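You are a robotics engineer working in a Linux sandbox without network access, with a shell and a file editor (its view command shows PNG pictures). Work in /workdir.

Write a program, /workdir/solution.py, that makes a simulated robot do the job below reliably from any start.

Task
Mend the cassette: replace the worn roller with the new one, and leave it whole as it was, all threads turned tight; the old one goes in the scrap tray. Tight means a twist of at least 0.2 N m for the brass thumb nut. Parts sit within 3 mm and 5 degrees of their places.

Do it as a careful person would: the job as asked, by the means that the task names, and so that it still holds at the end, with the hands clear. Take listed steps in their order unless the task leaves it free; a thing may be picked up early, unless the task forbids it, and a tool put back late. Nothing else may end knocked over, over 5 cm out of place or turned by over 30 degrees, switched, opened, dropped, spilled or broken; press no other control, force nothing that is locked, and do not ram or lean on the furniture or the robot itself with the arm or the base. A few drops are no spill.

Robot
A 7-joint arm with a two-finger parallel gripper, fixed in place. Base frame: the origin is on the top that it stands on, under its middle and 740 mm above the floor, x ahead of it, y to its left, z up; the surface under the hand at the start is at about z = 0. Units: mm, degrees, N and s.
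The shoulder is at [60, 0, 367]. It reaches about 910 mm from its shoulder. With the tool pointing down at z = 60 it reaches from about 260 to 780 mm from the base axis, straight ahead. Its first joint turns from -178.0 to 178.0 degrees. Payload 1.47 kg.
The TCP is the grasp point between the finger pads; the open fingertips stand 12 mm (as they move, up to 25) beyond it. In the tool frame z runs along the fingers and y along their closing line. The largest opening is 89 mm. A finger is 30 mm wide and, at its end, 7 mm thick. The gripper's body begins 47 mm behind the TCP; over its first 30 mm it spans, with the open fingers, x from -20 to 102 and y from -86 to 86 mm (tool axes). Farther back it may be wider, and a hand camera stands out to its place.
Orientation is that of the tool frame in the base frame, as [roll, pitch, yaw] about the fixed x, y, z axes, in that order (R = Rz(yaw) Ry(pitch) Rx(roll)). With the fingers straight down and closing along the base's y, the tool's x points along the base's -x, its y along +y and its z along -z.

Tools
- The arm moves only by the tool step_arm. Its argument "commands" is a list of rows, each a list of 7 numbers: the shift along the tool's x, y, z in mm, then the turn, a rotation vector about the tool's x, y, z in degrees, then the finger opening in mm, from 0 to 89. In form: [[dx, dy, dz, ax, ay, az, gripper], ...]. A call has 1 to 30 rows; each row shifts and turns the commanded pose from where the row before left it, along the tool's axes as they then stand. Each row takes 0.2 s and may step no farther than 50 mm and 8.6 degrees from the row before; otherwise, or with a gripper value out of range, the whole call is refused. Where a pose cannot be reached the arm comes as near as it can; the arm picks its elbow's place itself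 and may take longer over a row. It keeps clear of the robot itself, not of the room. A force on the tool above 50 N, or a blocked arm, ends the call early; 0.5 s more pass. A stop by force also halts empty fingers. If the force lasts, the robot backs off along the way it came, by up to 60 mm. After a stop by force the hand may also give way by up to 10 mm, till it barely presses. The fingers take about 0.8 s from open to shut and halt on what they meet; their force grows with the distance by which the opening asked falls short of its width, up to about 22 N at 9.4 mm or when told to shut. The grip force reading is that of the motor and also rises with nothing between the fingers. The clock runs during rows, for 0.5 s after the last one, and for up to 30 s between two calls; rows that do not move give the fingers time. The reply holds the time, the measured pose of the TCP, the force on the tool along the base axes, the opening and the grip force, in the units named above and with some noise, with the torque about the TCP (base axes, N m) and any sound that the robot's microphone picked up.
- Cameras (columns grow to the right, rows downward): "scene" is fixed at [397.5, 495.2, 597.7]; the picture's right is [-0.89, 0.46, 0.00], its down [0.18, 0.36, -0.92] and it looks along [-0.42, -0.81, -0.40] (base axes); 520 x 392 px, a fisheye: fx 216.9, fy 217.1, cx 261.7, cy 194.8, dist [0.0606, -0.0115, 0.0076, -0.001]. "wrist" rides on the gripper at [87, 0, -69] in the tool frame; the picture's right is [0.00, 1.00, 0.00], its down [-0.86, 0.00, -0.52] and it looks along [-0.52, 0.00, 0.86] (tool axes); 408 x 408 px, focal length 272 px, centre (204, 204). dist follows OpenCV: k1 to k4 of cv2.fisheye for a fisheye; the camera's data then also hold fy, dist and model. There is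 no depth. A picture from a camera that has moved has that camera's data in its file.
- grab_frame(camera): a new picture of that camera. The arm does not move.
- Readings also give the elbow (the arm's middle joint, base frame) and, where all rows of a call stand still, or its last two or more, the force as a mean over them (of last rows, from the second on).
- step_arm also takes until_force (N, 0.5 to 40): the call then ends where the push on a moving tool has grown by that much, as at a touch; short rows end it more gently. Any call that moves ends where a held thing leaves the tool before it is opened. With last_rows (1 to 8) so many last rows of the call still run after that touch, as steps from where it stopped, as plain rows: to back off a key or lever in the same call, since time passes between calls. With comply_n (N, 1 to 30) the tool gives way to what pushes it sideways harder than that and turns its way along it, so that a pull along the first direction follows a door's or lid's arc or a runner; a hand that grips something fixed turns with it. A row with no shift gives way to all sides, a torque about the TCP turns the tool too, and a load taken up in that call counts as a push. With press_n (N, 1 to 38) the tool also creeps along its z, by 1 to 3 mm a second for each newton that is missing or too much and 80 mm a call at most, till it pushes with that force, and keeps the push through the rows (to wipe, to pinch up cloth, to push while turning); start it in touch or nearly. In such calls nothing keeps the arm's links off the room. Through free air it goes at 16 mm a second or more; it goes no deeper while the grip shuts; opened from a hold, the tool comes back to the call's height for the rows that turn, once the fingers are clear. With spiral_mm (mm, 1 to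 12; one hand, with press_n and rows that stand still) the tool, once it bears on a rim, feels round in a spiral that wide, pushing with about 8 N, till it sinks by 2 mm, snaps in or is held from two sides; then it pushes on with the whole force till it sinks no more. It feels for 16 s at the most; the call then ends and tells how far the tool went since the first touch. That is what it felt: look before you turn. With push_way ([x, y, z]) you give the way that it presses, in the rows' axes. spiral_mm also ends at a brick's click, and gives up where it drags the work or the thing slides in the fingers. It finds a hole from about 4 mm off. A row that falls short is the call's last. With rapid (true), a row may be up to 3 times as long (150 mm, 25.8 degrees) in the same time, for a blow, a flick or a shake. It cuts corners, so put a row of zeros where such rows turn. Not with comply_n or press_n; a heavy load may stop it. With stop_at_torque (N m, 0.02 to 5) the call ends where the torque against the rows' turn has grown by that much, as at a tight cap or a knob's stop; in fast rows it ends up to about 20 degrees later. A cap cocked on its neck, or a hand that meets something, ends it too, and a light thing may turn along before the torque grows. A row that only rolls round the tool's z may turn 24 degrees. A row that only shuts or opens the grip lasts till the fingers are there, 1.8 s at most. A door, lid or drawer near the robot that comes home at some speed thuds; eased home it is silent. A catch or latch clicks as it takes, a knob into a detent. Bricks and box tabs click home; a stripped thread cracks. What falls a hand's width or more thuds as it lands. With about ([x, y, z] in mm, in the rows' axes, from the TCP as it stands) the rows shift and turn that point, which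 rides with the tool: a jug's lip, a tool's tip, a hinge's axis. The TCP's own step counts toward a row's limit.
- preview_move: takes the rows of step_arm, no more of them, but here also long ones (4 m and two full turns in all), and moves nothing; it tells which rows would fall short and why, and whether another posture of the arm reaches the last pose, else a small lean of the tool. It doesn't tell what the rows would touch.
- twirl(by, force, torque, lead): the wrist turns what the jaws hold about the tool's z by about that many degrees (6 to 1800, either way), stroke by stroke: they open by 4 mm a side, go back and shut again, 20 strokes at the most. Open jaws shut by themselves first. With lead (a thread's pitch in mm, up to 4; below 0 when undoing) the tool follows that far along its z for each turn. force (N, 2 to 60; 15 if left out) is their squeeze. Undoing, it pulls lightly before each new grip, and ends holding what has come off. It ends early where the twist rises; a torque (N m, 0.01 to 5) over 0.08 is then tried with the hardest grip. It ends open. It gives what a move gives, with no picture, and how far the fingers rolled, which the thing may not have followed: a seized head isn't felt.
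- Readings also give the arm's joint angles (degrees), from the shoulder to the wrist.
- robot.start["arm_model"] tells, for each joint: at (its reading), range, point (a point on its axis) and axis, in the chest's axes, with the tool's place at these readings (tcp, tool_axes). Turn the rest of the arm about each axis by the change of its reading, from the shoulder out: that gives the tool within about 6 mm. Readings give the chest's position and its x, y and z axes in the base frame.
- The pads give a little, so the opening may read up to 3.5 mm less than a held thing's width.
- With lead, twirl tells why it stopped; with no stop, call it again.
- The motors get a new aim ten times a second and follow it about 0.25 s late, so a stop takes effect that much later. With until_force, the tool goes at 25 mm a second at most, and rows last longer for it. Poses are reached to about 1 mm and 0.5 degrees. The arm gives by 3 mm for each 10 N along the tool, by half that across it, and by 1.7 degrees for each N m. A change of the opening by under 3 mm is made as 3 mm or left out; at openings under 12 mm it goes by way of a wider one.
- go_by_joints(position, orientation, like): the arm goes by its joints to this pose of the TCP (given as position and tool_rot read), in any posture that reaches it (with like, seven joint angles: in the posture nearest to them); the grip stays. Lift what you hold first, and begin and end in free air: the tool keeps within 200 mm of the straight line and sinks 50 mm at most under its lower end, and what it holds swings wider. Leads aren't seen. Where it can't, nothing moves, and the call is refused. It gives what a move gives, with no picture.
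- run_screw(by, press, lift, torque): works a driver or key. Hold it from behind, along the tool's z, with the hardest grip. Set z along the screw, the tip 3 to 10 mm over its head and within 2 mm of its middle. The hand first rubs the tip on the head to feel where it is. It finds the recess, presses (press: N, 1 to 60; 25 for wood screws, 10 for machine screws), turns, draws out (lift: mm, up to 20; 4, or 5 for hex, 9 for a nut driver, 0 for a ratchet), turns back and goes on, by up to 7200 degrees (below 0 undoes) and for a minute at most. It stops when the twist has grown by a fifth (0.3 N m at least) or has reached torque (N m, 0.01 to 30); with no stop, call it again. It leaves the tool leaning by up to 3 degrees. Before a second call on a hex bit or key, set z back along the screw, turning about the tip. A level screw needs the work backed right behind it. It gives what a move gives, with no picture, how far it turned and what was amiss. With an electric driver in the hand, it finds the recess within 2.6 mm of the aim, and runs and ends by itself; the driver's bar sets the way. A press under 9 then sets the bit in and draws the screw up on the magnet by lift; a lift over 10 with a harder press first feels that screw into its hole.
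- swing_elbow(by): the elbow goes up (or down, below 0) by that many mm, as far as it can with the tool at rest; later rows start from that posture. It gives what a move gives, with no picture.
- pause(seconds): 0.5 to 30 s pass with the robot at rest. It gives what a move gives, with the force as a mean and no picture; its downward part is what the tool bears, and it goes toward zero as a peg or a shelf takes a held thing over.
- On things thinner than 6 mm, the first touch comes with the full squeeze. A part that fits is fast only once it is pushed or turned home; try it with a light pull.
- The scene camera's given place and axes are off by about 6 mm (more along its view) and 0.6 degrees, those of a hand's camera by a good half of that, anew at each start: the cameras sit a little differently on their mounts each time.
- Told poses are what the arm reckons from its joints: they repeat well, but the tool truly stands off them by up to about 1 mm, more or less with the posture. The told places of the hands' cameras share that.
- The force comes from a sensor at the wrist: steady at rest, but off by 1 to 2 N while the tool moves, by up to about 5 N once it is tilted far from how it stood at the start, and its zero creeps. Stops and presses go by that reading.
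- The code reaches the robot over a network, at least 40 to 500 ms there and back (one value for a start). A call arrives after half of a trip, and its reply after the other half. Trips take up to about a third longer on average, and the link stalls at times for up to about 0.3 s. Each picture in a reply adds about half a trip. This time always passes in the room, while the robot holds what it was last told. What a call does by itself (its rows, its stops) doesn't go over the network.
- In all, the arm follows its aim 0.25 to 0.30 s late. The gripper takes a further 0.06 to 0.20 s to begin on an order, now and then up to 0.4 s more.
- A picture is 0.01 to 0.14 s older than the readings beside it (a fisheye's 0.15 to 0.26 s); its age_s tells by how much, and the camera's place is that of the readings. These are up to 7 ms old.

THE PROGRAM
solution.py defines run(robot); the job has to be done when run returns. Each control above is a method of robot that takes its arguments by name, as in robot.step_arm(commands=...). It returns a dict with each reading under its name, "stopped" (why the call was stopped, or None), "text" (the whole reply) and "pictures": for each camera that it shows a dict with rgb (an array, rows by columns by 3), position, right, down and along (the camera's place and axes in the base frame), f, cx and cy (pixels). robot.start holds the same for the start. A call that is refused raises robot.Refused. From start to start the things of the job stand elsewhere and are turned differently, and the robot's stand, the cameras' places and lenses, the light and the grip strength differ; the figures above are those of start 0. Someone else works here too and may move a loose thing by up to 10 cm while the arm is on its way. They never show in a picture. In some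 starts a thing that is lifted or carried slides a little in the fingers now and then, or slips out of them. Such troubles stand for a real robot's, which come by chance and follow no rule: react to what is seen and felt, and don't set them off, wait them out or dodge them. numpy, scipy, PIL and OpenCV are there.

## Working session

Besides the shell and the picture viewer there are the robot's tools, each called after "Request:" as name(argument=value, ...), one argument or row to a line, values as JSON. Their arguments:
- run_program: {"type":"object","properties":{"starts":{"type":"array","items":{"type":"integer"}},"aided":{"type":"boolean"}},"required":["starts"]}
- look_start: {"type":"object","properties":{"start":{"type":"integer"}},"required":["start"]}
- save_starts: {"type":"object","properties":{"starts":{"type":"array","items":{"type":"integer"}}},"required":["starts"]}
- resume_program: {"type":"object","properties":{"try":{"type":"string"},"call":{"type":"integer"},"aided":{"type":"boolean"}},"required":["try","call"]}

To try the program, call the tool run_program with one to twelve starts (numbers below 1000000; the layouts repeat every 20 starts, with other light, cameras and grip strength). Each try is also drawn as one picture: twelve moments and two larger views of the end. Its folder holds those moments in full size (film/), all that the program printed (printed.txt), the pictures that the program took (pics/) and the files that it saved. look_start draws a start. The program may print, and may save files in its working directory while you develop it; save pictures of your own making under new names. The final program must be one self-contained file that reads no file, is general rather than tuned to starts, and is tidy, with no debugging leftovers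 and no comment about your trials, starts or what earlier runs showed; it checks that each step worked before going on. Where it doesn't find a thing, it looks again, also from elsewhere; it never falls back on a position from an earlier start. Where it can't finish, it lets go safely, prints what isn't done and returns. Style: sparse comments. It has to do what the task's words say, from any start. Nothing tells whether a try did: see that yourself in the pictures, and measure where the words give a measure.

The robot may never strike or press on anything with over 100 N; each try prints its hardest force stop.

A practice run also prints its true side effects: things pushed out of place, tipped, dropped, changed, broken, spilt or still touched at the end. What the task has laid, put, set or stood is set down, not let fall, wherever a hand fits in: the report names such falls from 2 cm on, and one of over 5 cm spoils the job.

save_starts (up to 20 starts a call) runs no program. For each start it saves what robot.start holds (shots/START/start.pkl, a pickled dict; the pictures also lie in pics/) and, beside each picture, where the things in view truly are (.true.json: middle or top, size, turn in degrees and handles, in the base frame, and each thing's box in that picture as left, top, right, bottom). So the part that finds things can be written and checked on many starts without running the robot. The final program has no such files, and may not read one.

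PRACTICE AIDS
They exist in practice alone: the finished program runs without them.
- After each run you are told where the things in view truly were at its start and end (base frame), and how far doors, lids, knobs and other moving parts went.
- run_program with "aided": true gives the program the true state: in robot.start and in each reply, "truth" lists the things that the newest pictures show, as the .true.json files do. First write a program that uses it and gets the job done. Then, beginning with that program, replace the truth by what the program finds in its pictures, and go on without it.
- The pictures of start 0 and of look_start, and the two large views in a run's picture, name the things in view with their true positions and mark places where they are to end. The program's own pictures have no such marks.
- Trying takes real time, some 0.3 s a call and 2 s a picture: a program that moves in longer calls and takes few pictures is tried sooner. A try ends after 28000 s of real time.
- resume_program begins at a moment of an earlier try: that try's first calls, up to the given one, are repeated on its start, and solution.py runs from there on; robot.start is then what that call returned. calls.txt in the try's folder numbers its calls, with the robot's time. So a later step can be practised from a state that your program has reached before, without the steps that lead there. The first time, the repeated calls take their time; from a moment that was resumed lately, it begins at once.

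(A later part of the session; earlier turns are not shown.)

Request:
run_program(
  starts=[12],
  aided=true,
)

```text
start 12: the program ran to its end; ended at 39 s after 28 calls; force stops 0; side effects: none; picture: runs/002_start12/film.png
truly, at the start (base frame, mm): roller middle [330.0, 330.0, 44.0], turned -90.0 degrees; roller middle [330.0, 250.0, 44.0], turned -90.0 degrees; roller middle [280.0, -207.0, 27.0], turned 51.0 degrees; roller middle [330.0, 50.0, 44.0], turned -90.0 degrees; keeper bar middle [298.0, 190.0, 54.0], turned -90.0 degrees; keeper bar middle [362.0, 190.0, 54.0], turned -90.0 degrees; brass thumb nut middle [298.0, 190.0, 64.0], turned -90.0 degrees; brass thumb nut middle [362.0, 190.0, 64.0], turned -90.0 degrees; worn roller middle [330.0, 130.0, 44.0], turned -90.0 degrees; scrap tray top [310.0, 490.0, 4.0], turned -90.0 degrees; scrap tray middle [310.0, 490.0, 20.0], turned -90.0 degrees; leaflet middle [581.0, 186.0, 133.0], turned -79.0 degrees
truly, at the end (base frame, mm): roller middle [330.0, 330.0, 44.0], turned -90.0 degrees; roller middle [330.0, 250.0, 44.0], turned -90.0 degrees; roller middle [280.0, -207.0, 27.0], turned 51.0 degrees; roller middle [330.0, 50.0, 44.0], turned -90.0 degrees; keeper bar middle [298.0, 190.0, 54.0], turned -90.0 degrees; keeper bar middle [362.0, 190.0, 54.0], turned -90.0 degrees; brass thumb nut middle [298.0, 190.0, 64.0], turned -90.0 degrees; brass thumb nut middle [362.0, 190.0, 64.0], turned -90.0 degrees; worn roller middle [330.0, 130.0, 44.0], turned -90.0 degrees; scrap tray top [310.0, 490.0, 4.0], turned -90.0 degrees; leaflet middle [581.0, 186.0, 133.0], turned -79.0 degrees; roller stand middle [290.0, -100.0, 20.0], turned -90.0 degrees
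name': 'scrap tray', 'centre': [310.0, 490.0, 20.0], 'size': [130.0, 130.0, 40.0], 'yaw': -90.0, 'tilt': 0, 'foot_top_z': [0.0, 40.0]}, {'name': 'leaflet', 'centre': [581.0, 186.0, 133.0], 'size': [420.0, 193.0, 265.0], 'yaw': -79.0, 'tilt': 0, 'foot_top_z': [0.0, 265.0]}]
go [300. 190. 250.] err [ 0.4 -0.6 -0.4] [ 0.   0.2 -0.1] None [38.8, -26.5, -0.6, 155.6, -0.3, 51.0, -141.7] [] 1.3
time: 1.3
position: [300.4, 189.4, 249.6]
tool_rot: [-180.0, -0.2, -179.9]
wrist_force: [-0.1, 0.0, 0.1]
moment: [0.0, -0.01, 0.0]
width: 88.8
grip_force: 0.0
joint angles: [38.8, -26.5, -0.6, 155.6, -0.3, 51.0, -141.7]
elbow: [-5.1, -53.0, 653.0]
joints allow a turn about the tool's z of: [270.0, -80.0]
chest position: [0.1, -0.1, 367.0]
chest axes: [[1.0, 0.0, 0.0], [0.0, 1.0, 0.0], [0.0, 0.0, 1.0]]
taken dict_keys(['stopped', 'text', 'taken', 'truth', 'pictures'])
go [330. 190. 130.] err [0.2 0.2 0.6] [ 0.1  0.1 -0.2] None [37.9, -1.0, -2.8, 157.5, -0.1, 23.6, -145.0] [] 3.2
go [298. 190. 100.] err [ 0.   0.6 -0.7] [ 0.  -0.1  0.4] None [39.5, 2.7, -0.8, 162.5, -0.1, 14.7, -140.8] [] 4.8
go [298. 120. 100.] err [-0.8 -0.3 -0.6] [-0.1 -0.1 -0.2] None [32.8, -3.1, -6.5, 170.1, -1.2, 12.8, -152.7] [] 6.3
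go [330. 190. 130.] err [0.8 0.  0.2] [-0.2 -0.2  0.1] None [31.8, -0.9, 3.4, 157.6, -0.5, 23.2, -54.3] [] 9.9
go [330.  90. 110.] err [-0.1  0.7 -0.8] [ 0.1  0.2 -0. ] None [23.7, -3.0, -5.4, 166.5, -0.1, 16.4, -71.6] [] 11.8
go [330.  90. 110.] err [-0.2 -0.1  0.4] [0.1 0.1 0.1] None [16.8, -3.4, 1.7, 166.6, 0.4, 16.7, 18.2] [] 15.3
go [330.  90. 110.] err [-0.2 -0.4  0.1] [ 0.1  0.2 -0.2] None [9.9, -3.4, 8.9, 166.6, 1.2, 16.7, 107.5] [] 18.9
go [ 280. -207.  130.] err [-0.5 -0.4  0. ] [ 0.2 -0.5  0.2] None [-10.9, -6.5, -34.7, 162.6, -9.0, 23.4, 2.1] [] 21.8
go [ 280. -207.   90.] err [ 1.3 -0.3 -0.1] [-0.1 -0.2 -0.3] None [-10.2, 5.8, -29.6, 162.5, 12.1, 12.6, -102.8] [] 25.3
go [ 280. -207.  300.] err [-0.9  1.   0.7] [-0.3 -0.1 -0.1] None [-10.3, -37.8, -29.5, 150.5, -19.7, 64.6, -76.8] [] 27.7
go [380. 186. 260.] err [ 1.3 -0.4  0.1] [-0.1 -0.1  0.2] None [33.5, -13.9, -3.4, 143.2, -1.2, 50.6, -88.9] [] 30.8
go [380. 186. 240.] err [ 0.  -0.3 -0.2] [-0.14  0.2   0.09] None [34.8, 5.8, -11.1, 124.1, 11.5, 73.9, -161.9] [] 33.4
go [400. 286. 240.] err [-0.4  0.  -0.1] [ 0.06 -0.   -0.09] None [38.2, -6.0, 5.8, 145.0, -37.7, 27.6, -104.2] [] 36.0
go [400. 100. 240.] err [ 0.  -0.9 -0.2] [-0.24  0.1  -0.09] None [28.8, -28.2, -15.4, 166.6, -39.0, 20.4, -132.1] [] 38.1
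```

```bash
cd /workdir; ls -R runs/002_start12 | head -80; head -c 1500 runs/002_start12/printed.txt; cat runs/002_start12/calls.txt | head -8
```

```text
runs/002_start12:
calls.txt
film
film.png
pics
printed.txt
solution.py

runs/002_start12/film:
00_0s.png
01_5s.png
02_5s.png
03_10s.png
04_15s.png
05_15s.png
06_22s.png
07_22s.png
08_28s.png
09_33s.png
10_33s.png
11_39s.png

runs/002_start12/pics:
000_scene.json
000_scene.png
000_wrist.json
000_wrist.png
002_wrist.json
002_wrist.png
004_wrist.json
004_wrist.png
006_wrist.json
006_wrist.png
009_wrist.json
009_wrist.png
011_wrist.json
011_wrist.png
014_wrist.json
014_wrist.png
017_wrist.json
017_wrist.png
019_wrist.json
019_wrist.png
022_wrist.json
022_wrist.png
024_wrist.json
024_wrist.png
030_wrist.json
030_wrist.png
032_wrist.json
032_wrist.png
034_wrist.json
034_wrist.png
/workdir/runs/002_start12 ['.link', 'solution.py', 'printed.txt', 'pics'] True 3.13.15 (main, Aug  5 2026, 12:25:43) [GCC 15.3.0]
['Refused', 'start']
[{'name': 'roller', 'centre': [330.0, 330.0, 44.0], 'size': [54.0, 68.0, 54.0], 'yaw': -90.0, 'tilt': 0, 'foot_top_z': [17.0, 71.0]}, {'name': 'roller', 'centre': [330.0, 250.0, 44.0], 'size': [54.0, 68.0, 54.0], 'yaw': -90.0, 'tilt': 0, 'foot_top_z': [17.0, 71.0]}, {'name': 'roller', 'centre': [280.0, -207.0, 27.0], 'size': [54.0, 68.0, 54.0], 'yaw': 51.0, 'tilt': 79, 'foot_top_z': [-5.0, 58.0]}, {'name': 'roller', 'centre': [330.0, 50.0, 44.0], 'size': [54.0, 68.0, 54.0], 'yaw': -90.0, 'tilt': 0, 'foot_top_z': [17.0, 71.0]}, {'name': 'keeper bar', 'centre': [298.0, 190.0, 54.0], 'size': [330.0, 18.0, 8.0], 'yaw': -90.0, 'tilt': 0, 'foot_top_z': [50.0, 58.0]}, {'name': 'keeper bar', 'centre': [362.0, 190.0, 54.0], 'size': [330.0, 18.0, 8.0], 'yaw': -90.0, 'tilt': 0, 'foot_top_z': [50.0, 58.0]}, {'name':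 'brass thumb nut', 'centre': [298.0, 190.0, 64.0], 'size': [28.0, 28.0, 12.0], 'yaw': -90.0, 'tilt': 0, 'foot_top_z': [58.0, 70.0]}, {'name': 'brass thumb nut', 'centre': [362.0, 190.0, 64.0], 'size': [28.0, 28.0, 12.0], 'yaw': -90.0, 'tilt': 0, 'foot_top_z': [58.0, 70.0]}, {'name': 'worn roller', 'centre': [330.0, 130.0, 44.0], 'size': [54.0, 68.0, 54.0], 'yaw': -90.0, 'tilt': 0, 'foot_top_z': [17.0, 71.0]}, {'name': 'scrap tray', 'top': [310.0, 490.0, 4.0], 'size': [122.0, 122.0], 'yaw': -90.0}, {'name': 'scrap tray', 'centre1 1.3 s step_arm
2 1.5 s grab_frame
3 3.2 s step_arm
4 3.5 s grab_frame
5 4.8 s step_arm
6 5.0 s grab_frame
7 6.3 s step_arm
8 6.6 s grab_frame
```

View /workdir/runs/002_start12/film.png

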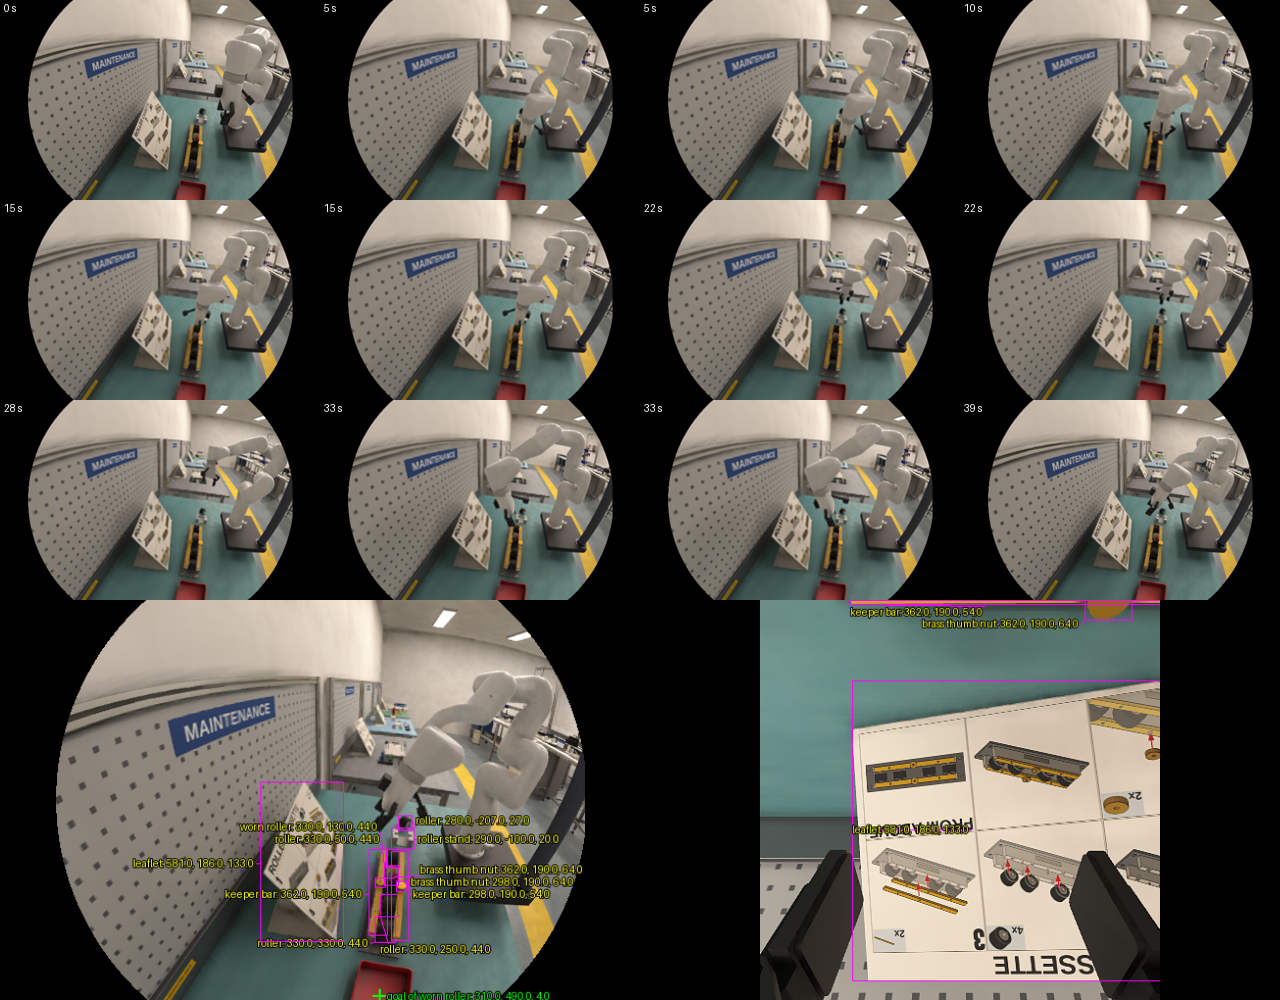

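```bash
cd /workdir; cat > mont.py <<'EOF'
import sys,cv2,numpy as np,glob,os
def mont(files,out,cols=3,scale=1.5):
    ims=[]
    for f in files:
        im=cv2.imread(f); im=cv2.resize(im,(int(408*scale),int(408*scale)),interpolation=cv2.INTER_CUBIC)
        cv2.putText(im,os.path.basename(f)[:-4],(5,20),0,.6,(0,255,255),2); ims.append(im)
    while len(ims)%cols: ims.append(ims[0]*0)
    cv2.imwrite(out,np.vstack([np.hstack(ims[i:i+cols]) for i in range(0,len(ims),cols)]))
if __name__=='__main__':
    d=sys.argv[1]; a,b=int(sys.argv[2]),int(sys.argv[3])
    cols=int(sys.argv[4]) if len(sys.argv)>4 else 3; sc=float(sys.argv[5]) if len(sys.argv)>5 else 1.5
    fs=sorted(glob.glob(d+'/pics/*wrist.png')); print(len(fs))
    mont(fs[a:b],'tmp/m.png',cols,sc)
EOF
python3 mont.py runs/002_start12 1 13 3 1.6
```

```text
14
```

View /workdir/tmp/m.png

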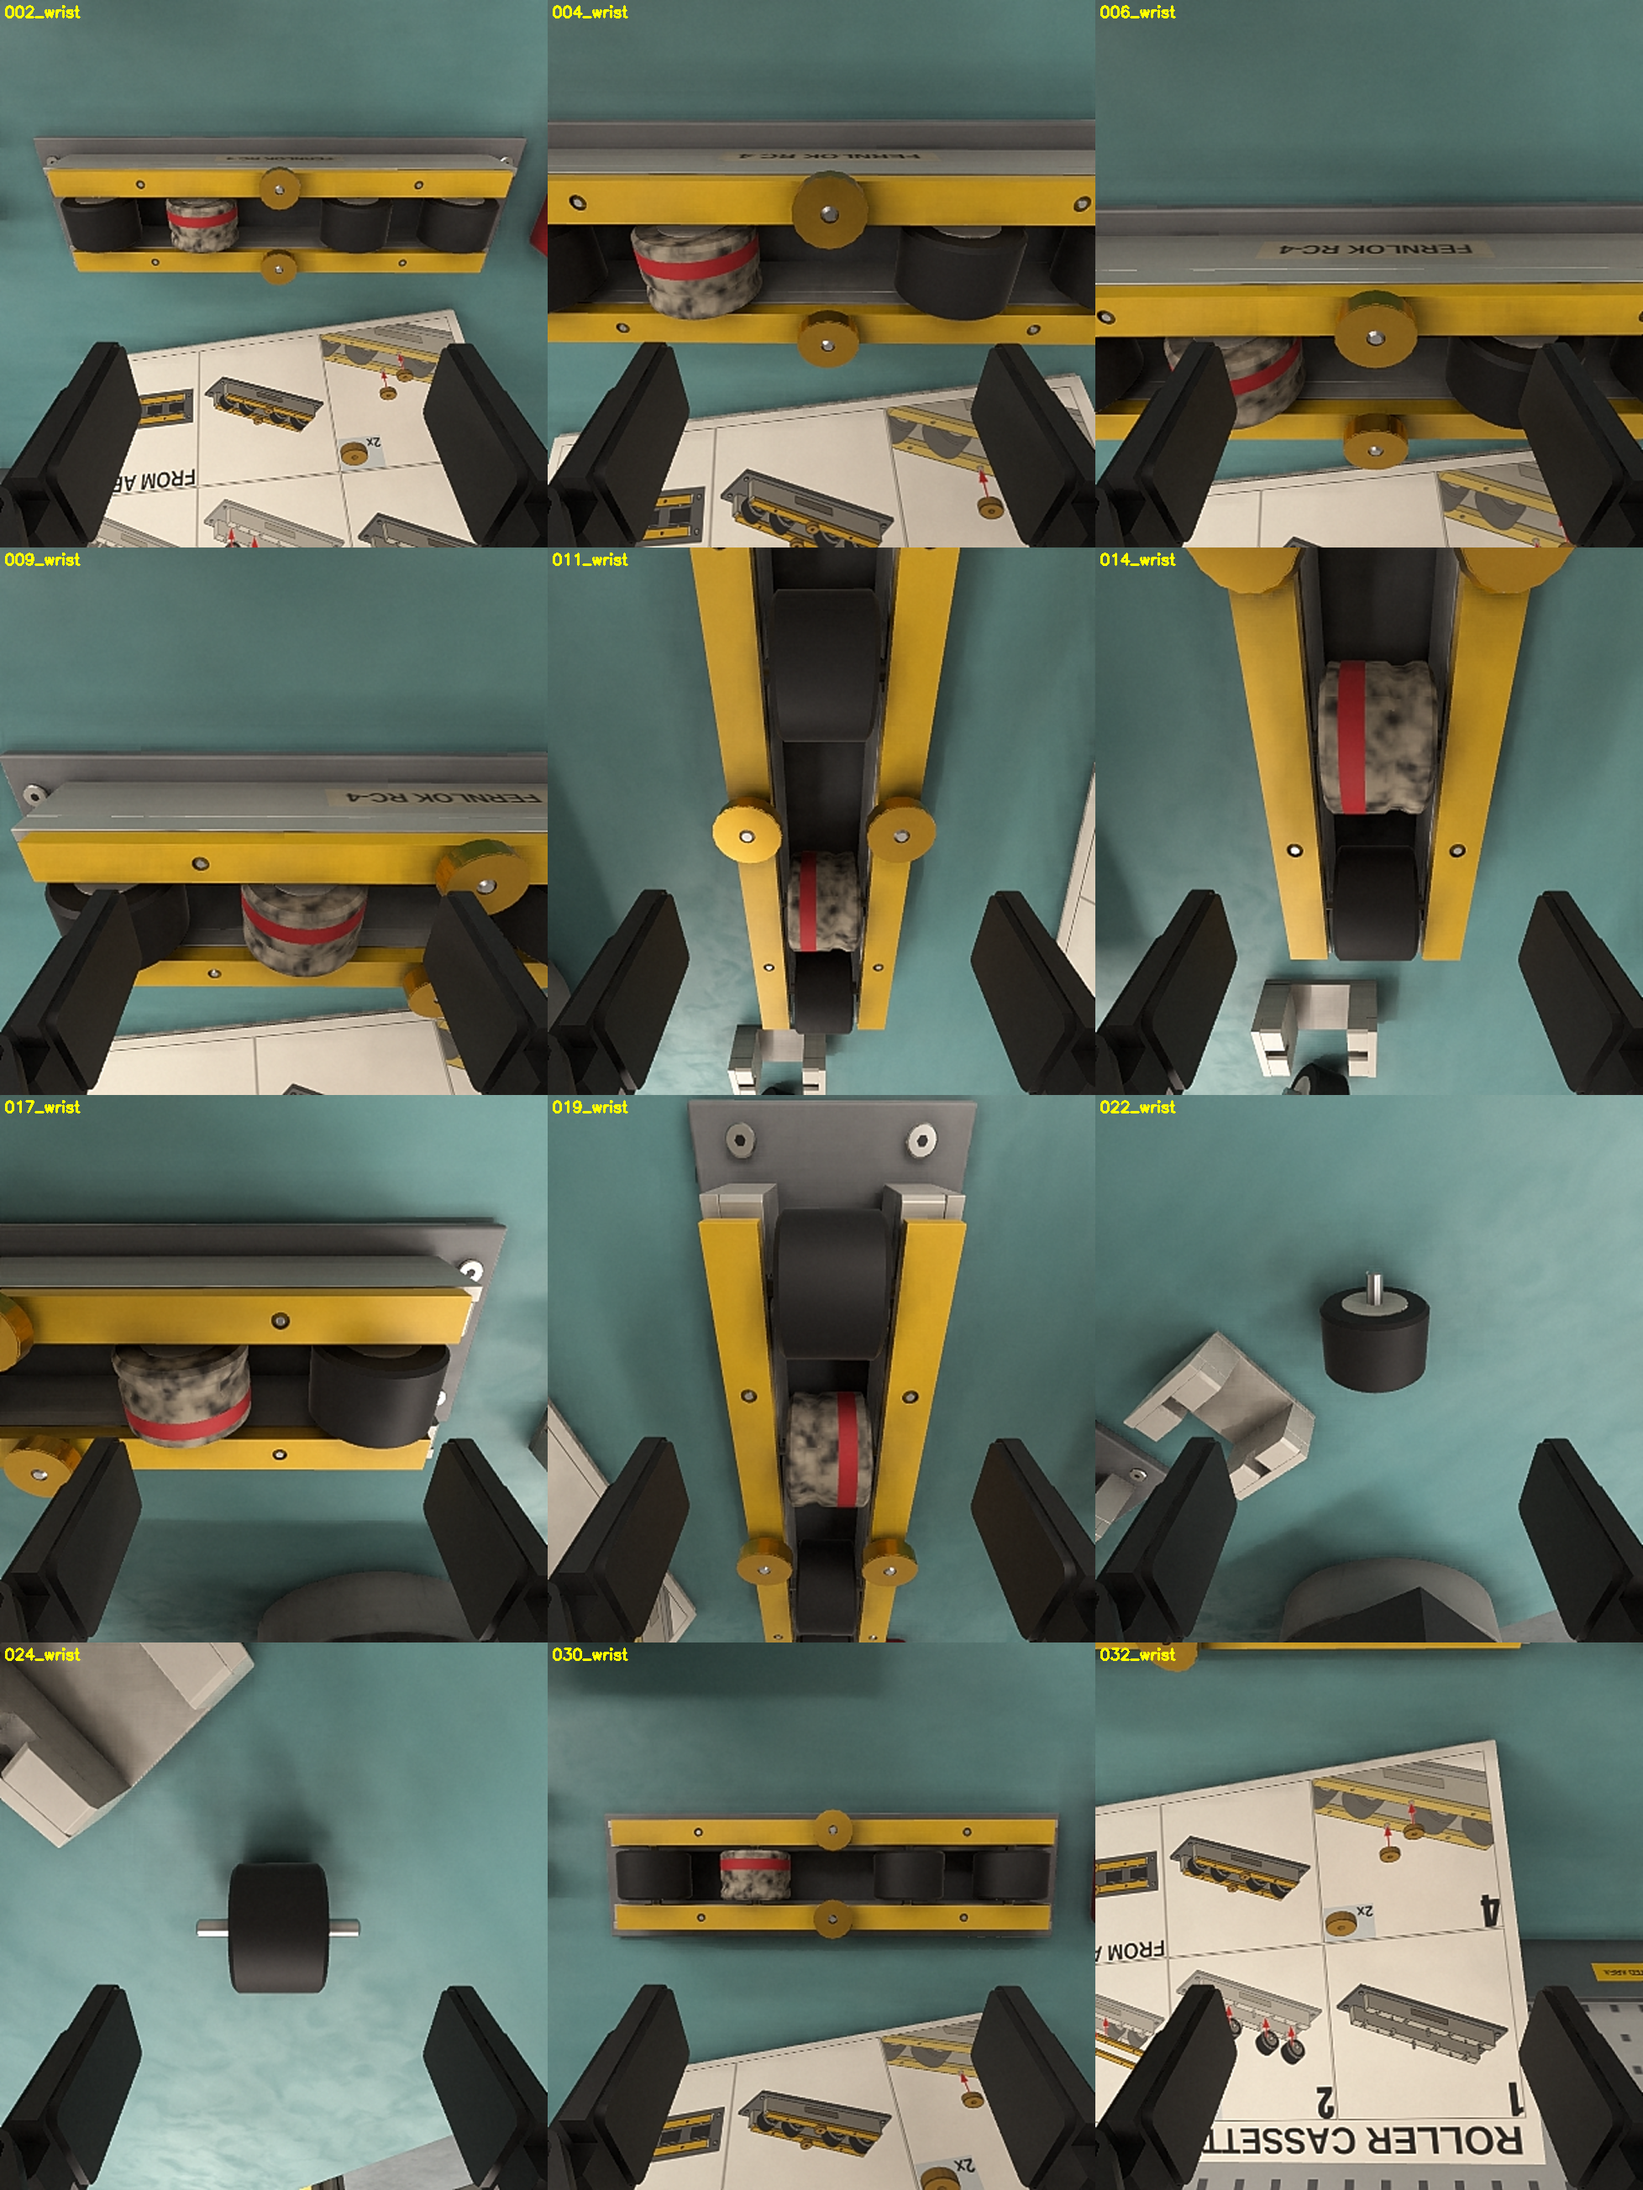

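```bash
cd /workdir; cat > devlib.py <<'EOF'
import numpy as np, os, sys, time
from scipy.spatial.transform import Rotation as Rot
np.set_printoptions(precision=2,suppress=True,linewidth=200)
def pose(r):
    return np.array(r['position'],float), Rot.from_euler('xyz', r['tool_rot'], degrees=True).as_matrix()
def down(h, tilt=0):
    R=Rot.from_euler('xyz',[180,0,h],degrees=True).as_matrix()
    return R@Rot.from_euler('y',tilt,degrees=True).as_matrix()
class A:
    def __init__(s,robot):
        s.robot=robot; s.r=robot.start; s.g=89
    def show(s,tag=''):
        r=s.r
        print(tag,'t',r['time'],'p',r['position'],r['tool_rot'],'F',r['wrist_force'],'M',r['moment'],'w',r['width'],r['grip_force'],'stop:',r['stopped'],{k:v for k,v in r.items() if k not in('text','time','position','tool_rot','wrist_force','moment','width','grip_force','stopped','pictures','truth','joint angles','elbow','chest position','chest axes',"joints allow a turn about the tool's z of")})
    def rows(s,rows,tag='rows',**kw):
        s.r=s.robot.step_arm(commands=[[float(x) for x in r] for r in rows],**kw); s.show(tag)
    def grip(s,g):
        s.g=g; s.rows([[0]*6+[g]],'grip')
    def go(s,p,R,step=40,**kw):
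        p=np.array(p,float)
        p0,R0=pose(s.r)
        rv=Rot.from_matrix(R0.T@R).as_rotvec(degrees=True)
        n=int(max(1,np.ceil(np.linalg.norm(p-p0)/step),np.ceil(np.linalg.norm(rv)/8)))
        rows=[];Rc=R0
        for i in range(n):
            rows.append([*map(float,Rc.T@(p-p0)/n),*map(float,rv/n),s.g]);Rc=Rc@Rot.from_rotvec(rv/n,degrees=True).as_matrix()
        for i in range(0,n,30):
            s.r=s.robot.step_arm(commands=rows[i:i+30],**kw)
            if s.r['stopped']: break
        s.show('go %s'%p)
    def pic(s):
        r=s.robot.grab_frame(camera='wrist')
        if 'truth' in r: print('   truth',[(t['name'],t['centre'],t['yaw'],t['tilt']) for t in r['truth'] if 'centre' in t and t['name'] not in('leaflet',)])
        return r['pictures']['wrist']
EOF
cat > solution.py <<'EOF'
import sys; sys.path.insert(0,'/workdir')
from devlib import *
def run(robot):
    a=A(robot)
    a.go([400,-100,200],down(90))
    a.go([420,-150,80],down(90))
    for i in range(3): a.rows([[0,0,0,0,0,0,89]],'zero')
    for i in range(6): a.rows([[.3,0,0,0,0,0,89]],'+.3x')
    for i in range(6): a.rows([[-.3,0,0,0,0,0,89]],'-.3x')
    for i in range(3): a.rows([[0,2,0,0,0,0,89]],'+2y')
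    for i in range(3): a.rows([[0,-2,0,0,0,0,89]],'-2y')
    for i in range(3): a.rows([[0,0,0,.2,0,0,89]],'+.2rx')
    for i in range(4): a.go([420,-150,60],down(90))
    for g in [89,70,54,36,28,18,0]:
        a.grip(g)
        a.go([420,-150,32],down(90))
        a.go([420,-150,0],down(90),step=1.5,until_force=3)
        a.r=robot.pause(seconds=.5); a.show('pause')
        a.go([420,-150,35],down(90))
        a.pic()
    a.grip(45)
    a.go([420,-150,130],down(90))
    a.go([298,190,130],down(90))
    a.go([298,190,90],down(90)); a.pic()
    for i in range(2): a.go([298,190,83],down(90))
    a.pic()
    a.grip(20); a.pic()
    a.r=robot.pause(seconds=.5); a.show('pause')
    a.r=robot.twirl(by=-360,force=15,torque=0.6,lead=-1); print(a.r['text']); a.pic()
    a.r=robot.twirl(by=-720,force=15,torque=0.6,lead=-1); print(a.r['text']); a.pic()
EOF
```

```text
(no output)
```

Request:
run_program(
  starts=[12],
  aided=true,
)

```text
start 12: the program ran to its end; ended at 198 s after 87 calls; force stops 0; side effects: none; picture: runs/003_start12/film.png
truly, at the start (base frame, mm): roller middle [330.0, 330.0, 44.0], turned -90.0 degrees; roller middle [330.0, 250.0, 44.0], turned -90.0 degrees; roller middle [280.0, -207.0, 27.0], turned 51.0 degrees; roller middle [330.0, 50.0, 44.0], turned -90.0 degrees; keeper bar middle [298.0, 190.0, 54.0], turned -90.0 degrees; keeper bar middle [362.0, 190.0, 54.0], turned -90.0 degrees; brass thumb nut middle [298.0, 190.0, 64.0], turned -90.0 degrees; brass thumb nut middle [362.0, 190.0, 64.0], turned -90.0 degrees; worn roller middle [330.0, 130.0, 44.0], turned -90.0 degrees; scrap tray top [310.0, 490.0, 4.0], turned -90.0 degrees; scrap tray middle [310.0, 490.0, 20.0], turned -90.0 degrees; leaflet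 middle [581.0, 186.0, 133.0], turned -79.0 degrees
truly, at the end (base frame, mm): roller middle [330.0, 330.0, 44.0], turned -90.0 degrees; roller middle [330.0, 250.0, 44.0], turned -90.0 degrees; roller middle [280.0, -207.0, 27.0], turned 51.0 degrees; roller middle [330.0, 50.0, 44.0], turned -90.0 degrees; keeper bar middle [298.0, 190.0, 54.0], turned -90.0 degrees; keeper bar middle [362.0, 190.0, 54.0], turned -90.0 degrees; brass thumb nut middle [298.0, 190.0, 67.0], turned -91.0 degrees; brass thumb nut middle [362.0, 190.0, 64.0], turned -90.0 degrees; worn roller middle [330.0, 130.0, 44.0], turned -90.0 degrees; scrap tray top [310.0, 490.0, 4.0], turned -90.0 degrees; leaflet middle [581.0, 186.0, 133.0], turned -79.0 degrees; roller stand middle [290.0, -100.0, 20.0], turned -90.0 degrees; scrap tray middle [310.0, 490.0, 20.0], turned -90.0 degrees
0], -90.0, 0), ('roller', [280.0, -207.0, 27.0], 51.0, 79), ('roller', [330.0, 50.0, 44.0], -90.0, 0), ('keeper bar', [298.0, 190.0, 54.0], -90.0, 0), ('keeper bar', [362.0, 190.0, 54.0], -90.0, 0), ('brass thumb nut', [298.0, 190.0, 64.0], -90.0, 0), ('brass thumb nut', [362.0, 190.0, 64.0], -90.0, 0), ('worn roller', [330.0, 130.0, 44.0], -90.0, 0), ('roller stand', [290.0, -100.0, 20.0], -90.0, 0), ('scrap tray', [310.0, 490.0, 20.0], -90.0, 0)]
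pause t 98.5 p [297.7, 189.4, 83.2] [-179.8, 0.1, 90.0] F [-2.5, -0.4, 1.0] M [-0.01, 0.09, 0.02] w 27.6 20.6 stop: None {'mean force': [-2.61, -0.3, 1.09]}
time: 134.2
position: [297.9, 191.2, 83.7]
tool_rot: [-179.6, -0.3, 90.1]
wrist_force: [0.0, 0.0, 0.0]
mean force: [0.01, 0.04, -0.1]
moment: [0.0, 0.0, 0.0]
width: 41.6
grip_force: 0.2
joint angles: [12.1, 7.6, 23.1, 161.7, -12.7, 11.7, -42.7]
elbow: [141.0, 38.0, 651.1]
chest position: [0.1, -0.1, 367.0]
chest axes: [[1.0, 0.0, 0.0], [0.0, 1.0, 0.0], [0.0, 0.0, 1.0]]
fingers rolled: -360.0
strokes: 4
   truth [('roller', [330.0, 330.0, 44.0], -90.0, 0), ('roller', [330.0, 250.0, 44.0], -90.0, 0), ('roller', [280.0, -207.0, 27.0], 51.0, 79), ('roller', [330.0, 50.0, 44.0], -90.0, 0), ('keeper bar', [298.0, 190.0, 54.0], -90.0, 0), ('keeper bar', [362.0, 190.0, 54.0], -90.0, 0), ('brass thumb nut', [298.0, 190.0, 65.0], -90.0, 0), ('brass thumb nut', [362.0, 190.0, 64.0], -90.0, 0), ('worn roller', [330.0, 130.0, 44.0], -90.0, 0), ('roller stand', [290.0, -100.0, 20.0], -90.0, 0), ('scrap tray', [310.0, 490.0, 20.0], -90.0, 0)]
time: 197.6
position: [297.8, 189.9, 85.2]
tool_rot: [-179.3, -0.7, 90.6]
wrist_force: [-0.2, -0.1, 0.1]
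mean force: [-0.06, -0.12, 0.11]
moment: [0.01, -0.01, 0.0]
width: 41.6
grip_force: 0.0
joint angles: [7.5, 7.4, 27.3, 161.9, -11.8, 12.0, -44.5]
elbow: [140.0, 34.9, 652.2]
chest position: [0.1, -0.1, 367.0]
chest axes: [[1.0, 0.0, 0.0], [0.0, 1.0, 0.0], [0.0, 0.0, 1.0]]
fingers rolled: -720.0
strokes: 6
   truth [('roller', [330.0, 330.0, 44.0], -90.0, 0), ('roller', [330.0, 250.0, 44.0], -90.0, 0), ('roller', [280.0, -207.0, 27.0], 51.0, 79), ('roller', [330.0, 50.0, 44.0], -90.0, 0), ('keeper bar', [298.0, 190.0, 54.0], -90.0, 0), ('keeper bar', [362.0, 190.0, 54.0], -90.0, 0), ('brass thumb nut', [298.0, 190.0, 67.0], -91.0, 0), ('brass thumb nut', [362.0, 190.0, 64.0], -90.0, 0), ('worn roller', [330.0, 130.0, 44.0], -90.0, 0), ('roller stand', [290.0, -100.0, 20.0], -90.0, 0), ('scrap tray', [310.0, 490.0, 20.0], -90.0, 0)]
```

```bash
cd /workdir; grep -v truth runs/003_start12/printed.txt | head -72 | cut -c1-200 | sed 's/stop: None {}//'; python3 mont.py runs/003_start12 5 13 4 1.2
```

```text
go [ 400. -100.  200.] t 3.2 p [399.4, -100.4, 198.9] [179.9, 0.0, 89.9] F [-0.1, 0.1, 0.2] M [-0.02, -0.02, 0.0] w 88.8 0.0 
go [ 420. -150.   80.] t 4.9 p [420.8, -149.4, 80.5] [-179.9, -0.1, 90.1] F [0.0, 0.0, 0.2] M [0.0, -0.01, 0.01] w 88.8 0.0 
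zero t 5.8 p [420.1, -149.2, 80.4] [180.0, 0.0, 90.0] F [0.0, 0.0, 0.2] M [0.0, 0.0, 0.01] w 88.8 0.0 stop: None {'mean force': [-0.04, -0.02, 0.2]}
zero t 6.9 p [420.1, -149.2, 80.4] [180.0, 0.0, 90.0] F [0.0, 0.0, 0.2] M [0.01, 0.0, 0.01] w 88.8 0.1 stop: None {'mean force': [-0.05, -0.02, 0.19]}
zero t 7.9 p [420.1, -149.2, 80.4] [180.0, 0.0, 90.0] F [0.0, 0.0, 0.2] M [0.0, 0.0, 0.01] w 88.8 0.0 stop: None {'mean force': [-0.04, -0.03, 0.18]}
+.3x t 8.9 p [420.1, -149.2, 80.4] [180.0, 0.0, 90.0] F [-0.1, -0.1, 0.2] M [0.02, -0.01, 0.01] w 88.8 0.0 
+.3x t 9.9 p [420.1, -149.2, 80.4] [180.0, 0.0, 90.0] F [-0.1, -0.1, 0.2] M [0.02, -0.02, 0.01] w 88.8 0.0 
+.3x t 10.9 p [419.8, -148.1, 80.5] [180.0, 0.0, 90.0] F [0.1, 0.0, 0.2] M [0.01, 0.01, 0.0] w 88.8 0.0 
+.3x t 11.9 p [419.8, -148.2, 80.5] [180.0, 0.0, 90.0] F [0.0, 0.0, 0.1] M [0.01, 0.0, 0.01] w 88.8 0.0 
+.3x t 12.9 p [419.8, -148.2, 80.5] [180.0, 0.0, 90.0] F [0.0, 0.0, 0.2] M [0.01, 0.0, 0.0] w 88.8 0.0 
+.3x t 13.9 p [420.7, -146.8, 80.3] [180.0, 0.0, 90.0] F [-0.1, 0.1, 0.3] M [-0.01, -0.01, 0.0] w 88.8 0.1 
-.3x t 14.9 p [420.6, -146.9, 80.3] [180.0, 0.0, 90.0] F [0.0, 0.1, 0.2] M [-0.01, 0.0, 0.0] w 88.8 0.0 
-.3x t 15.9 p [421.0, -148.1, 80.3] [180.0, 0.0, 90.0] F [-0.1, 0.0, 0.3] M [0.0, -0.01, 0.01] w 88.8 0.1 
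-.3x t 16.9 p [420.9, -148.0, 80.3] [180.0, 0.0, 90.0] F [-0.1, 0.1, 0.1] M [-0.01, -0.01, 0.0] w 88.8 0.1 
-.3x t 17.9 p [419.8, -148.3, 80.3] [180.0, 0.0, 90.0] F [0.0, 0.1, 0.0] M [0.0, 0.0, 0.01] w 88.8 0.2 
-.3x t 18.9 p [420.2, -149.1, 80.3] [180.0, 0.0, 90.0] F [0.0, 0.2, 0.0] M [-0.02, 0.0, 0.0] w 88.8 0.1 
-.3x t 19.9 p [420.1, -149.0, 80.2] [180.0, 0.0, 90.0] F [-0.1, 0.2, 0.0] M [-0.02, -0.01, 0.0] w 88.8 0.0 
+2y t 20.9 p [422.4, -149.4, 80.1] [180.0, 0.0, 90.0] F [-0.1, 0.2, 0.0] M [-0.02, -0.01, 0.0] w 88.8 0.1 
+2y t 21.9 p [424.4, -148.8, 80.1] [180.0, 0.0, 90.0] F [0.0, 0.2, 0.1] M [-0.03, 0.0, 0.01] w 88.8 0.1 
+2y t 22.9 p [426.4, -149.1, 79.7] [180.0, 0.0, 90.0] F [0.0, 0.2, 0.0] M [-0.04, 0.0, 0.0] w 88.8 0.1 
-2y t 23.9 p [424.5, -148.9, 80.1] [180.0, 0.0, 90.0] F [-0.1, 0.3, 0.2] M [-0.04, 0.0, 0.0] w 88.8 0.0 
-2y t 24.9 p [422.4, -149.5, 80.1] [180.0, 0.0, 90.0] F [0.0, 0.2, 0.0] M [-0.02, 0.01, 0.0] w 88.8 0.0 
-2y t 25.9 p [419.9, -149.1, 79.8] [180.0, 0.0, 90.0] F [-0.2, 0.0, 0.0] M [0.0, -0.02, 0.0] w 88.8 0.1 
+.2rx t 26.9 p [420.1, -149.1, 79.9] [180.0, 0.0, 90.0] F [0.0, 0.0, 0.0] M [0.0, 0.01, 0.0] w 88.8 0.1 
+.2rx t 27.9 p [420.3, -149.1, 80.0] [-179.5, 0.1, 90.0] F [-0.1, 0.3, 0.0] M [-0.05, -0.01, 0.0] w 88.8 0.0 
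+.2rx t 28.9 p [420.2, -149.0, 79.9] [-179.5, 0.1, 90.0] F [-0.1, 0.2, 0.0] M [-0.03, -0.02, 0.0] w 88.8 0.0 
go [ 420. -150.   60.] t 29.8 p [419.8, -150.9, 60.1] [-179.8, -0.1, 90.0] F [-0.2, -0.3, -0.2] M [0.04, -0.01, 0.0] w 88.8 0.0 
go [ 420. -150.   60.] t 30.8 p [420.6, -149.2, 60.2] [-179.8, -0.1, 90.1] F [-0.1, 0.2, -0.2] M [-0.02, -0.01, 0.0] w 88.8 0.1 
go [ 420. -150.   60.] t 31.8 p [420.0, -150.3, 60.0] [179.7, -0.2, 90.1] F [0.0, 0.1, 0.0] M [-0.01, 0.01, 0.0] w 88.8 0.0 
go [ 420. -150.   60.] t 32.8 p [419.5, -149.5, 59.9] [180.0, 0.4, 90.0] F [0.1, 0.3, 0.0] M [-0.03, 0.03, 0.0] w 88.8 0.0 
grip t 33.9 p [419.6, -149.9, 60.0] [180.0, 0.4, 90.0] F [0.1, 0.3, 0.0] M [-0.04, 0.02, 0.0] w 88.8 0.1 stop: None {'mean force': [0.12, 0.25, -0.01]}
go [ 420. -150.   32.] t 34.9 p [419.7, -149.8, 32.7] [-179.8, -0.1, 90.0] F [0.0, 0.1, 0.0] M [-0.01, 0.01, 0.0] w 88.8 0.1 
go [ 420. -150.    0.] t 38.8 p [421.2, -149.7, 12.5] [-179.9, -0.1, 90.0] F [-0.6, 0.0, 1.1] M [0.0, -0.04, 0.0] w 88.8 0.1 stop: stopped in row 16: the force on the tool changed by as much as was as
pause t 40.0 p [420.1, -150.0, 12.5] [-179.8, -0.1, 90.1] F [-0.1, -0.1, 0.2] M [0.01, -0.02, 0.0] w 88.8 0.0 stop: None {'mean force': [-0.04, -0.02, 0.32]}
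go [ 420. -150.   35.] t 41.0 p [419.0, -149.3, 34.6] [179.7, -0.2, 90.1] F [0.0, 0.0, 0.0] M [0.0, 0.01, 0.0] w 88.8 0.0 
grip t 42.7 p [419.6, -149.5, 34.8] [179.7, -0.2, 89.6] F [0.0, 0.1, 0.2] M [-0.01, 0.0, 0.0] w 70.0 0.0 stop: None {'mean force': [-0.01, 0.14, 0.07]}
go [ 420. -150.   32.] t 43.7 p [420.2, -150.9, 31.7] [-179.8, -0.1, 90.0] F [-0.1, 0.2, 0.1] M [-0.02, -0.01, 0.01] w 70.0 0.0 
go [ 420. -150.    0.] t 46.7 p [419.9, -150.3, 18.8] [-179.9, 0.0, 90.0] F [-0.1, 0.2, 0.4] M [-0.03, -0.01, -0.01] w 70.0 0.0 stop: stopped in row 11: the force on the tool changed by as much as was
pause t 47.9 p [420.0, -150.3, 18.8] [-179.9, 0.0, 90.0] F [-0.3, 0.0, 0.5] M [-0.03, -0.02, -0.01] w 70.0 0.2 stop: None {'mean force': [-0.24, 0.03, 0.51]}
go [ 420. -150.   35.] t 48.9 p [420.0, -149.4, 34.7] [180.0, 0.0, 90.0] F [0.2, 0.2, 0.0] M [-0.03, 0.02, 0.0] w 70.0 0.0 
grip t 50.7 p [420.4, -149.5, 34.7] [180.0, 0.0, 90.0] F [0.1, 0.2, -0.1] M [-0.02, 0.02, 0.0] w 54.0 0.0 stop: None {'mean force': [0.14, 0.17, -0.06]}
go [ 420. -150.   32.] t 51.7 p [420.0, -150.6, 33.0] [180.0, 0.0, 90.1] F [0.0, 0.0, -0.1] M [0.0, 0.0, 0.0] w 54.0 0.1 
go [ 420. -150.    0.] t 54.2 p [419.9, -150.8, 22.5] [180.0, 0.0, 90.1] F [0.2, 0.2, 0.5] M [-0.01, 0.01, 0.0] w 54.0 0.0 stop: stopped in row 9: the force on the tool changed by as much as was asked
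pause t 55.5 p [419.8, -150.8, 22.5] [180.0, 0.0, 90.0] F [0.2, 0.2, 0.4] M [-0.02, 0.02, 0.0] w 54.0 0.1 stop: None {'mean force': [0.21, 0.1, 0.37]}
go [ 420. -150.   35.] t 56.6 p [420.4, -149.7, 35.0] [180.0, 0.0, 90.1] F [-0.1, 0.2, 0.2] M [-0.02, -0.01, 0.0] w 54.0 0.1 
grip t 58.4 p [420.4, -149.7, 34.8] [180.0, 0.0, 90.0] F [-0.1, 0.2, 0.2] M [-0.03, -0.01, 0.0] w 36.0 0.0 stop: None {'mean force': [-0.05, 0.2, 0.14]}
go [ 420. -150.   32.] t 59.4 p [419.3, -150.3, 31.9] [180.0, 0.0, 90.1] F [0.1, 0.1, -0.1] M [-0.03, 0.03, 0.0] w 36.0 0.0 
go [ 420. -150.    0.] t 61.6 p [419.5, -150.5, 24.6] [180.0, 0.0, 90.1] F [0.1, 0.0, 0.3] M [0.01, -0.01, 0.01] w 36.0 0.0 stop: stopped in row 7: the force on the tool changed by as much as was aske
pause t 62.8 p [419.4, -150.5, 24.6] [180.0, 0.0, 90.0] F [0.1, 0.0, 0.3] M [0.01, 0.01, 0.01] w 36.0 0.0 stop: None {'mean force': [0.08, -0.01, 0.33]}
go [ 420. -150.   35.] t 63.8 p [419.5, -149.7, 34.7] [180.0, 0.0, 90.0] F [0.1, 0.0, 0.0] M [0.0, 0.01, 0.0] w 36.0 0.0 
grip t 65.4 p [420.0, -149.8, 34.8] [180.0, 0.0, 90.0] F [0.1, 0.1, 0.0] M [-0.02, 0.02, 0.0] w 28.0 0.1 stop: None {'mean force': [0.14, -0.01, 0.01]}
go [ 420. -150.   32.] t 66.3 p [420.0, -149.8, 32.6] [180.0, 0.0, 90.1] F [0.0, 0.1, -0.1] M [-0.01, 0.01, 0.0] w 28.0 0.1 
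go [ 420. -150.    0.] t 68.5 p [420.1, -149.8, 25.2] [180.0, 0.0, 90.0] F [0.0, 0.3, 0.5] M [-0.04, 0.02, 0.0] w 28.0 0.0 stop: stopped in row 7: the force on the tool changed by as much as was asked
pause t 69.7 p [420.1, -149.8, 25.2] [180.0, 0.0, 90.0] F [0.1, 0.3, 0.3] M [-0.04, 0.01, 0.0] w 28.0 0.1 stop: None {'mean force': [0.07, 0.27, 0.3]}
go [ 420. -150.   35.] t 70.7 p [419.9, -149.2, 35.0] [180.0, 0.0, 90.0] F [0.2, 0.1, -0.1] M [-0.02, 0.03, 0.0] w 28.0 0.0 
grip t 72.3 p [419.9, -149.3, 35.0] [180.0, 0.0, 90.1] F [0.1, 0.2, -0.3] M [-0.04, 0.02, 0.0] w 18.1 0.0 stop: None {'mean force': [0.06, 0.14, -0.37]}
go [ 420. -150.   32.] t 73.3 p [420.4, -150.8, 31.7] [180.0, 0.0, 90.1] F [0.0, 0.0, 0.2] M [-0.01, 0.0, 0.0] w 18.1 0.1 
go [ 420. -150.    0.] t 75.3 p [419.8, -150.7, 25.3] [180.0, 0.0, 90.1] F [0.2, -0.1, 0.5] M [-0.02, 0.02, 0.0] w 18.1 0.1 stop: stopped in row 7: the force on the tool changed by as much as was aske
pause t 76.5 p [419.7, -150.7, 25.3] [180.0, 0.0, 90.1] F [0.3, 0.1, 0.4] M [-0.01, 0.03, 0.0] w 18.1 0.1 stop: None {'mean force': [0.23, 0.06, 0.42]}
go [ 420. -150.   35.] t 77.5 p [420.8, -150.0, 35.1] [179.8, 0.0, 90.0] F [0.5, 0.0, 0.1] M [-0.01, 0.06, 0.0] w 18.1 0.0 
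grip t 79.3 p [420.2, -149.8, 34.6] [179.8, 0.0, 90.0] F [0.1, -0.1, 0.0] M [0.01, 0.03, 0.01] w 0.0 17.1 stop: None {'mean force': [0.16, 0.01, 0.02]}
go [ 420. -150.   32.] t 80.3 p [420.2, -149.7, 32.6] [179.8, 0.0, 90.0] F [-0.1, -0.1, -0.1] M [0.02, 0.01, 0.0] w 0.0 16.8 
go [ 420. -150.    0.] t 82.5 p [420.3, -150.1, 24.3] [179.8, 0.0, 90.0] F [0.2, 0.1, 0.3] M [-0.02, 0.03, 0.0] w 0.0 17.6 stop: stopped in row 7: the force on the tool changed by as much as was asked
pause t 83.7 p [420.2, -150.1, 24.3] [179.8, 0.0, 90.0] F [0.1, 0.1, 0.3] M [-0.02, 0.02, 0.01] w 0.0 16.5 stop: None {'mean force': [0.2, 0.09, 0.3]}
go [ 420. -150.   35.] t 84.7 p [420.1, -149.3, 34.8] [-179.7, 0.2, 90.0] F [0.1, 0.2, 0.0] M [-0.03, 0.02, 0.0] w 0.0 17.1 
grip t 86.6 p [420.4, -149.5, 34.7] [-179.7, 0.2, 90.0] F [0.1, 0.1, -0.1] M [-0.02, 0.02, 0.0] w 44.4 0.0 stop: None {'mean force': [0.08, 0.17, -0.05]}
go [ 420. -150.  130.] t 88.2 p [419.4, -150.4, 130.5] [-179.9, -0.2, 90.0] F [0.2, 0.0, -0.2] M [0.0, 0.04, 0.0] w 44.4 0.1 
go [298. 190. 130.] t 91.1 p [298.3, 189.5, 129.2] [-180.0, 0.0, 90.0] F [0.0, -0.3, -0.1] M [0.04, 0.01, 0.0] w 44.4 0.1 
go [298. 190.  90.] t 92.2 p [298.8, 189.4, 89.7] [179.9, 0.1, 90.0] F [0.0, 0.1, 0.4] M [-0.02, 0.01, 0.0] w 44.4 0.1 
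go [298. 190.  83.] t 93.6 p [297.5, 190.5, 83.4] [179.9, 0.1, 90.0] F [0.3, 0.0, 0.2] M [0.0, 0.04, 0.01] w 44.4 0.0 
go [298. 190.  83.] t 94.6 p [298.3, 190.5, 83.5] [179.9, 0.1, 90.0] F [0.2, 0.1, 0.2] M [-0.02, 0.04, 0.01] w 44.4 0.0 
grip t 96.9 p [297.7, 189.4, 83.2] [-179.9, 0.1, 90.0] F [-2.6, -0.3, 1.2] M [-0.03, 0.04, 0.01] w 27.6 20.7 stop: None {'mean force': [-1.71, -0.07, 0.87]}
13
```

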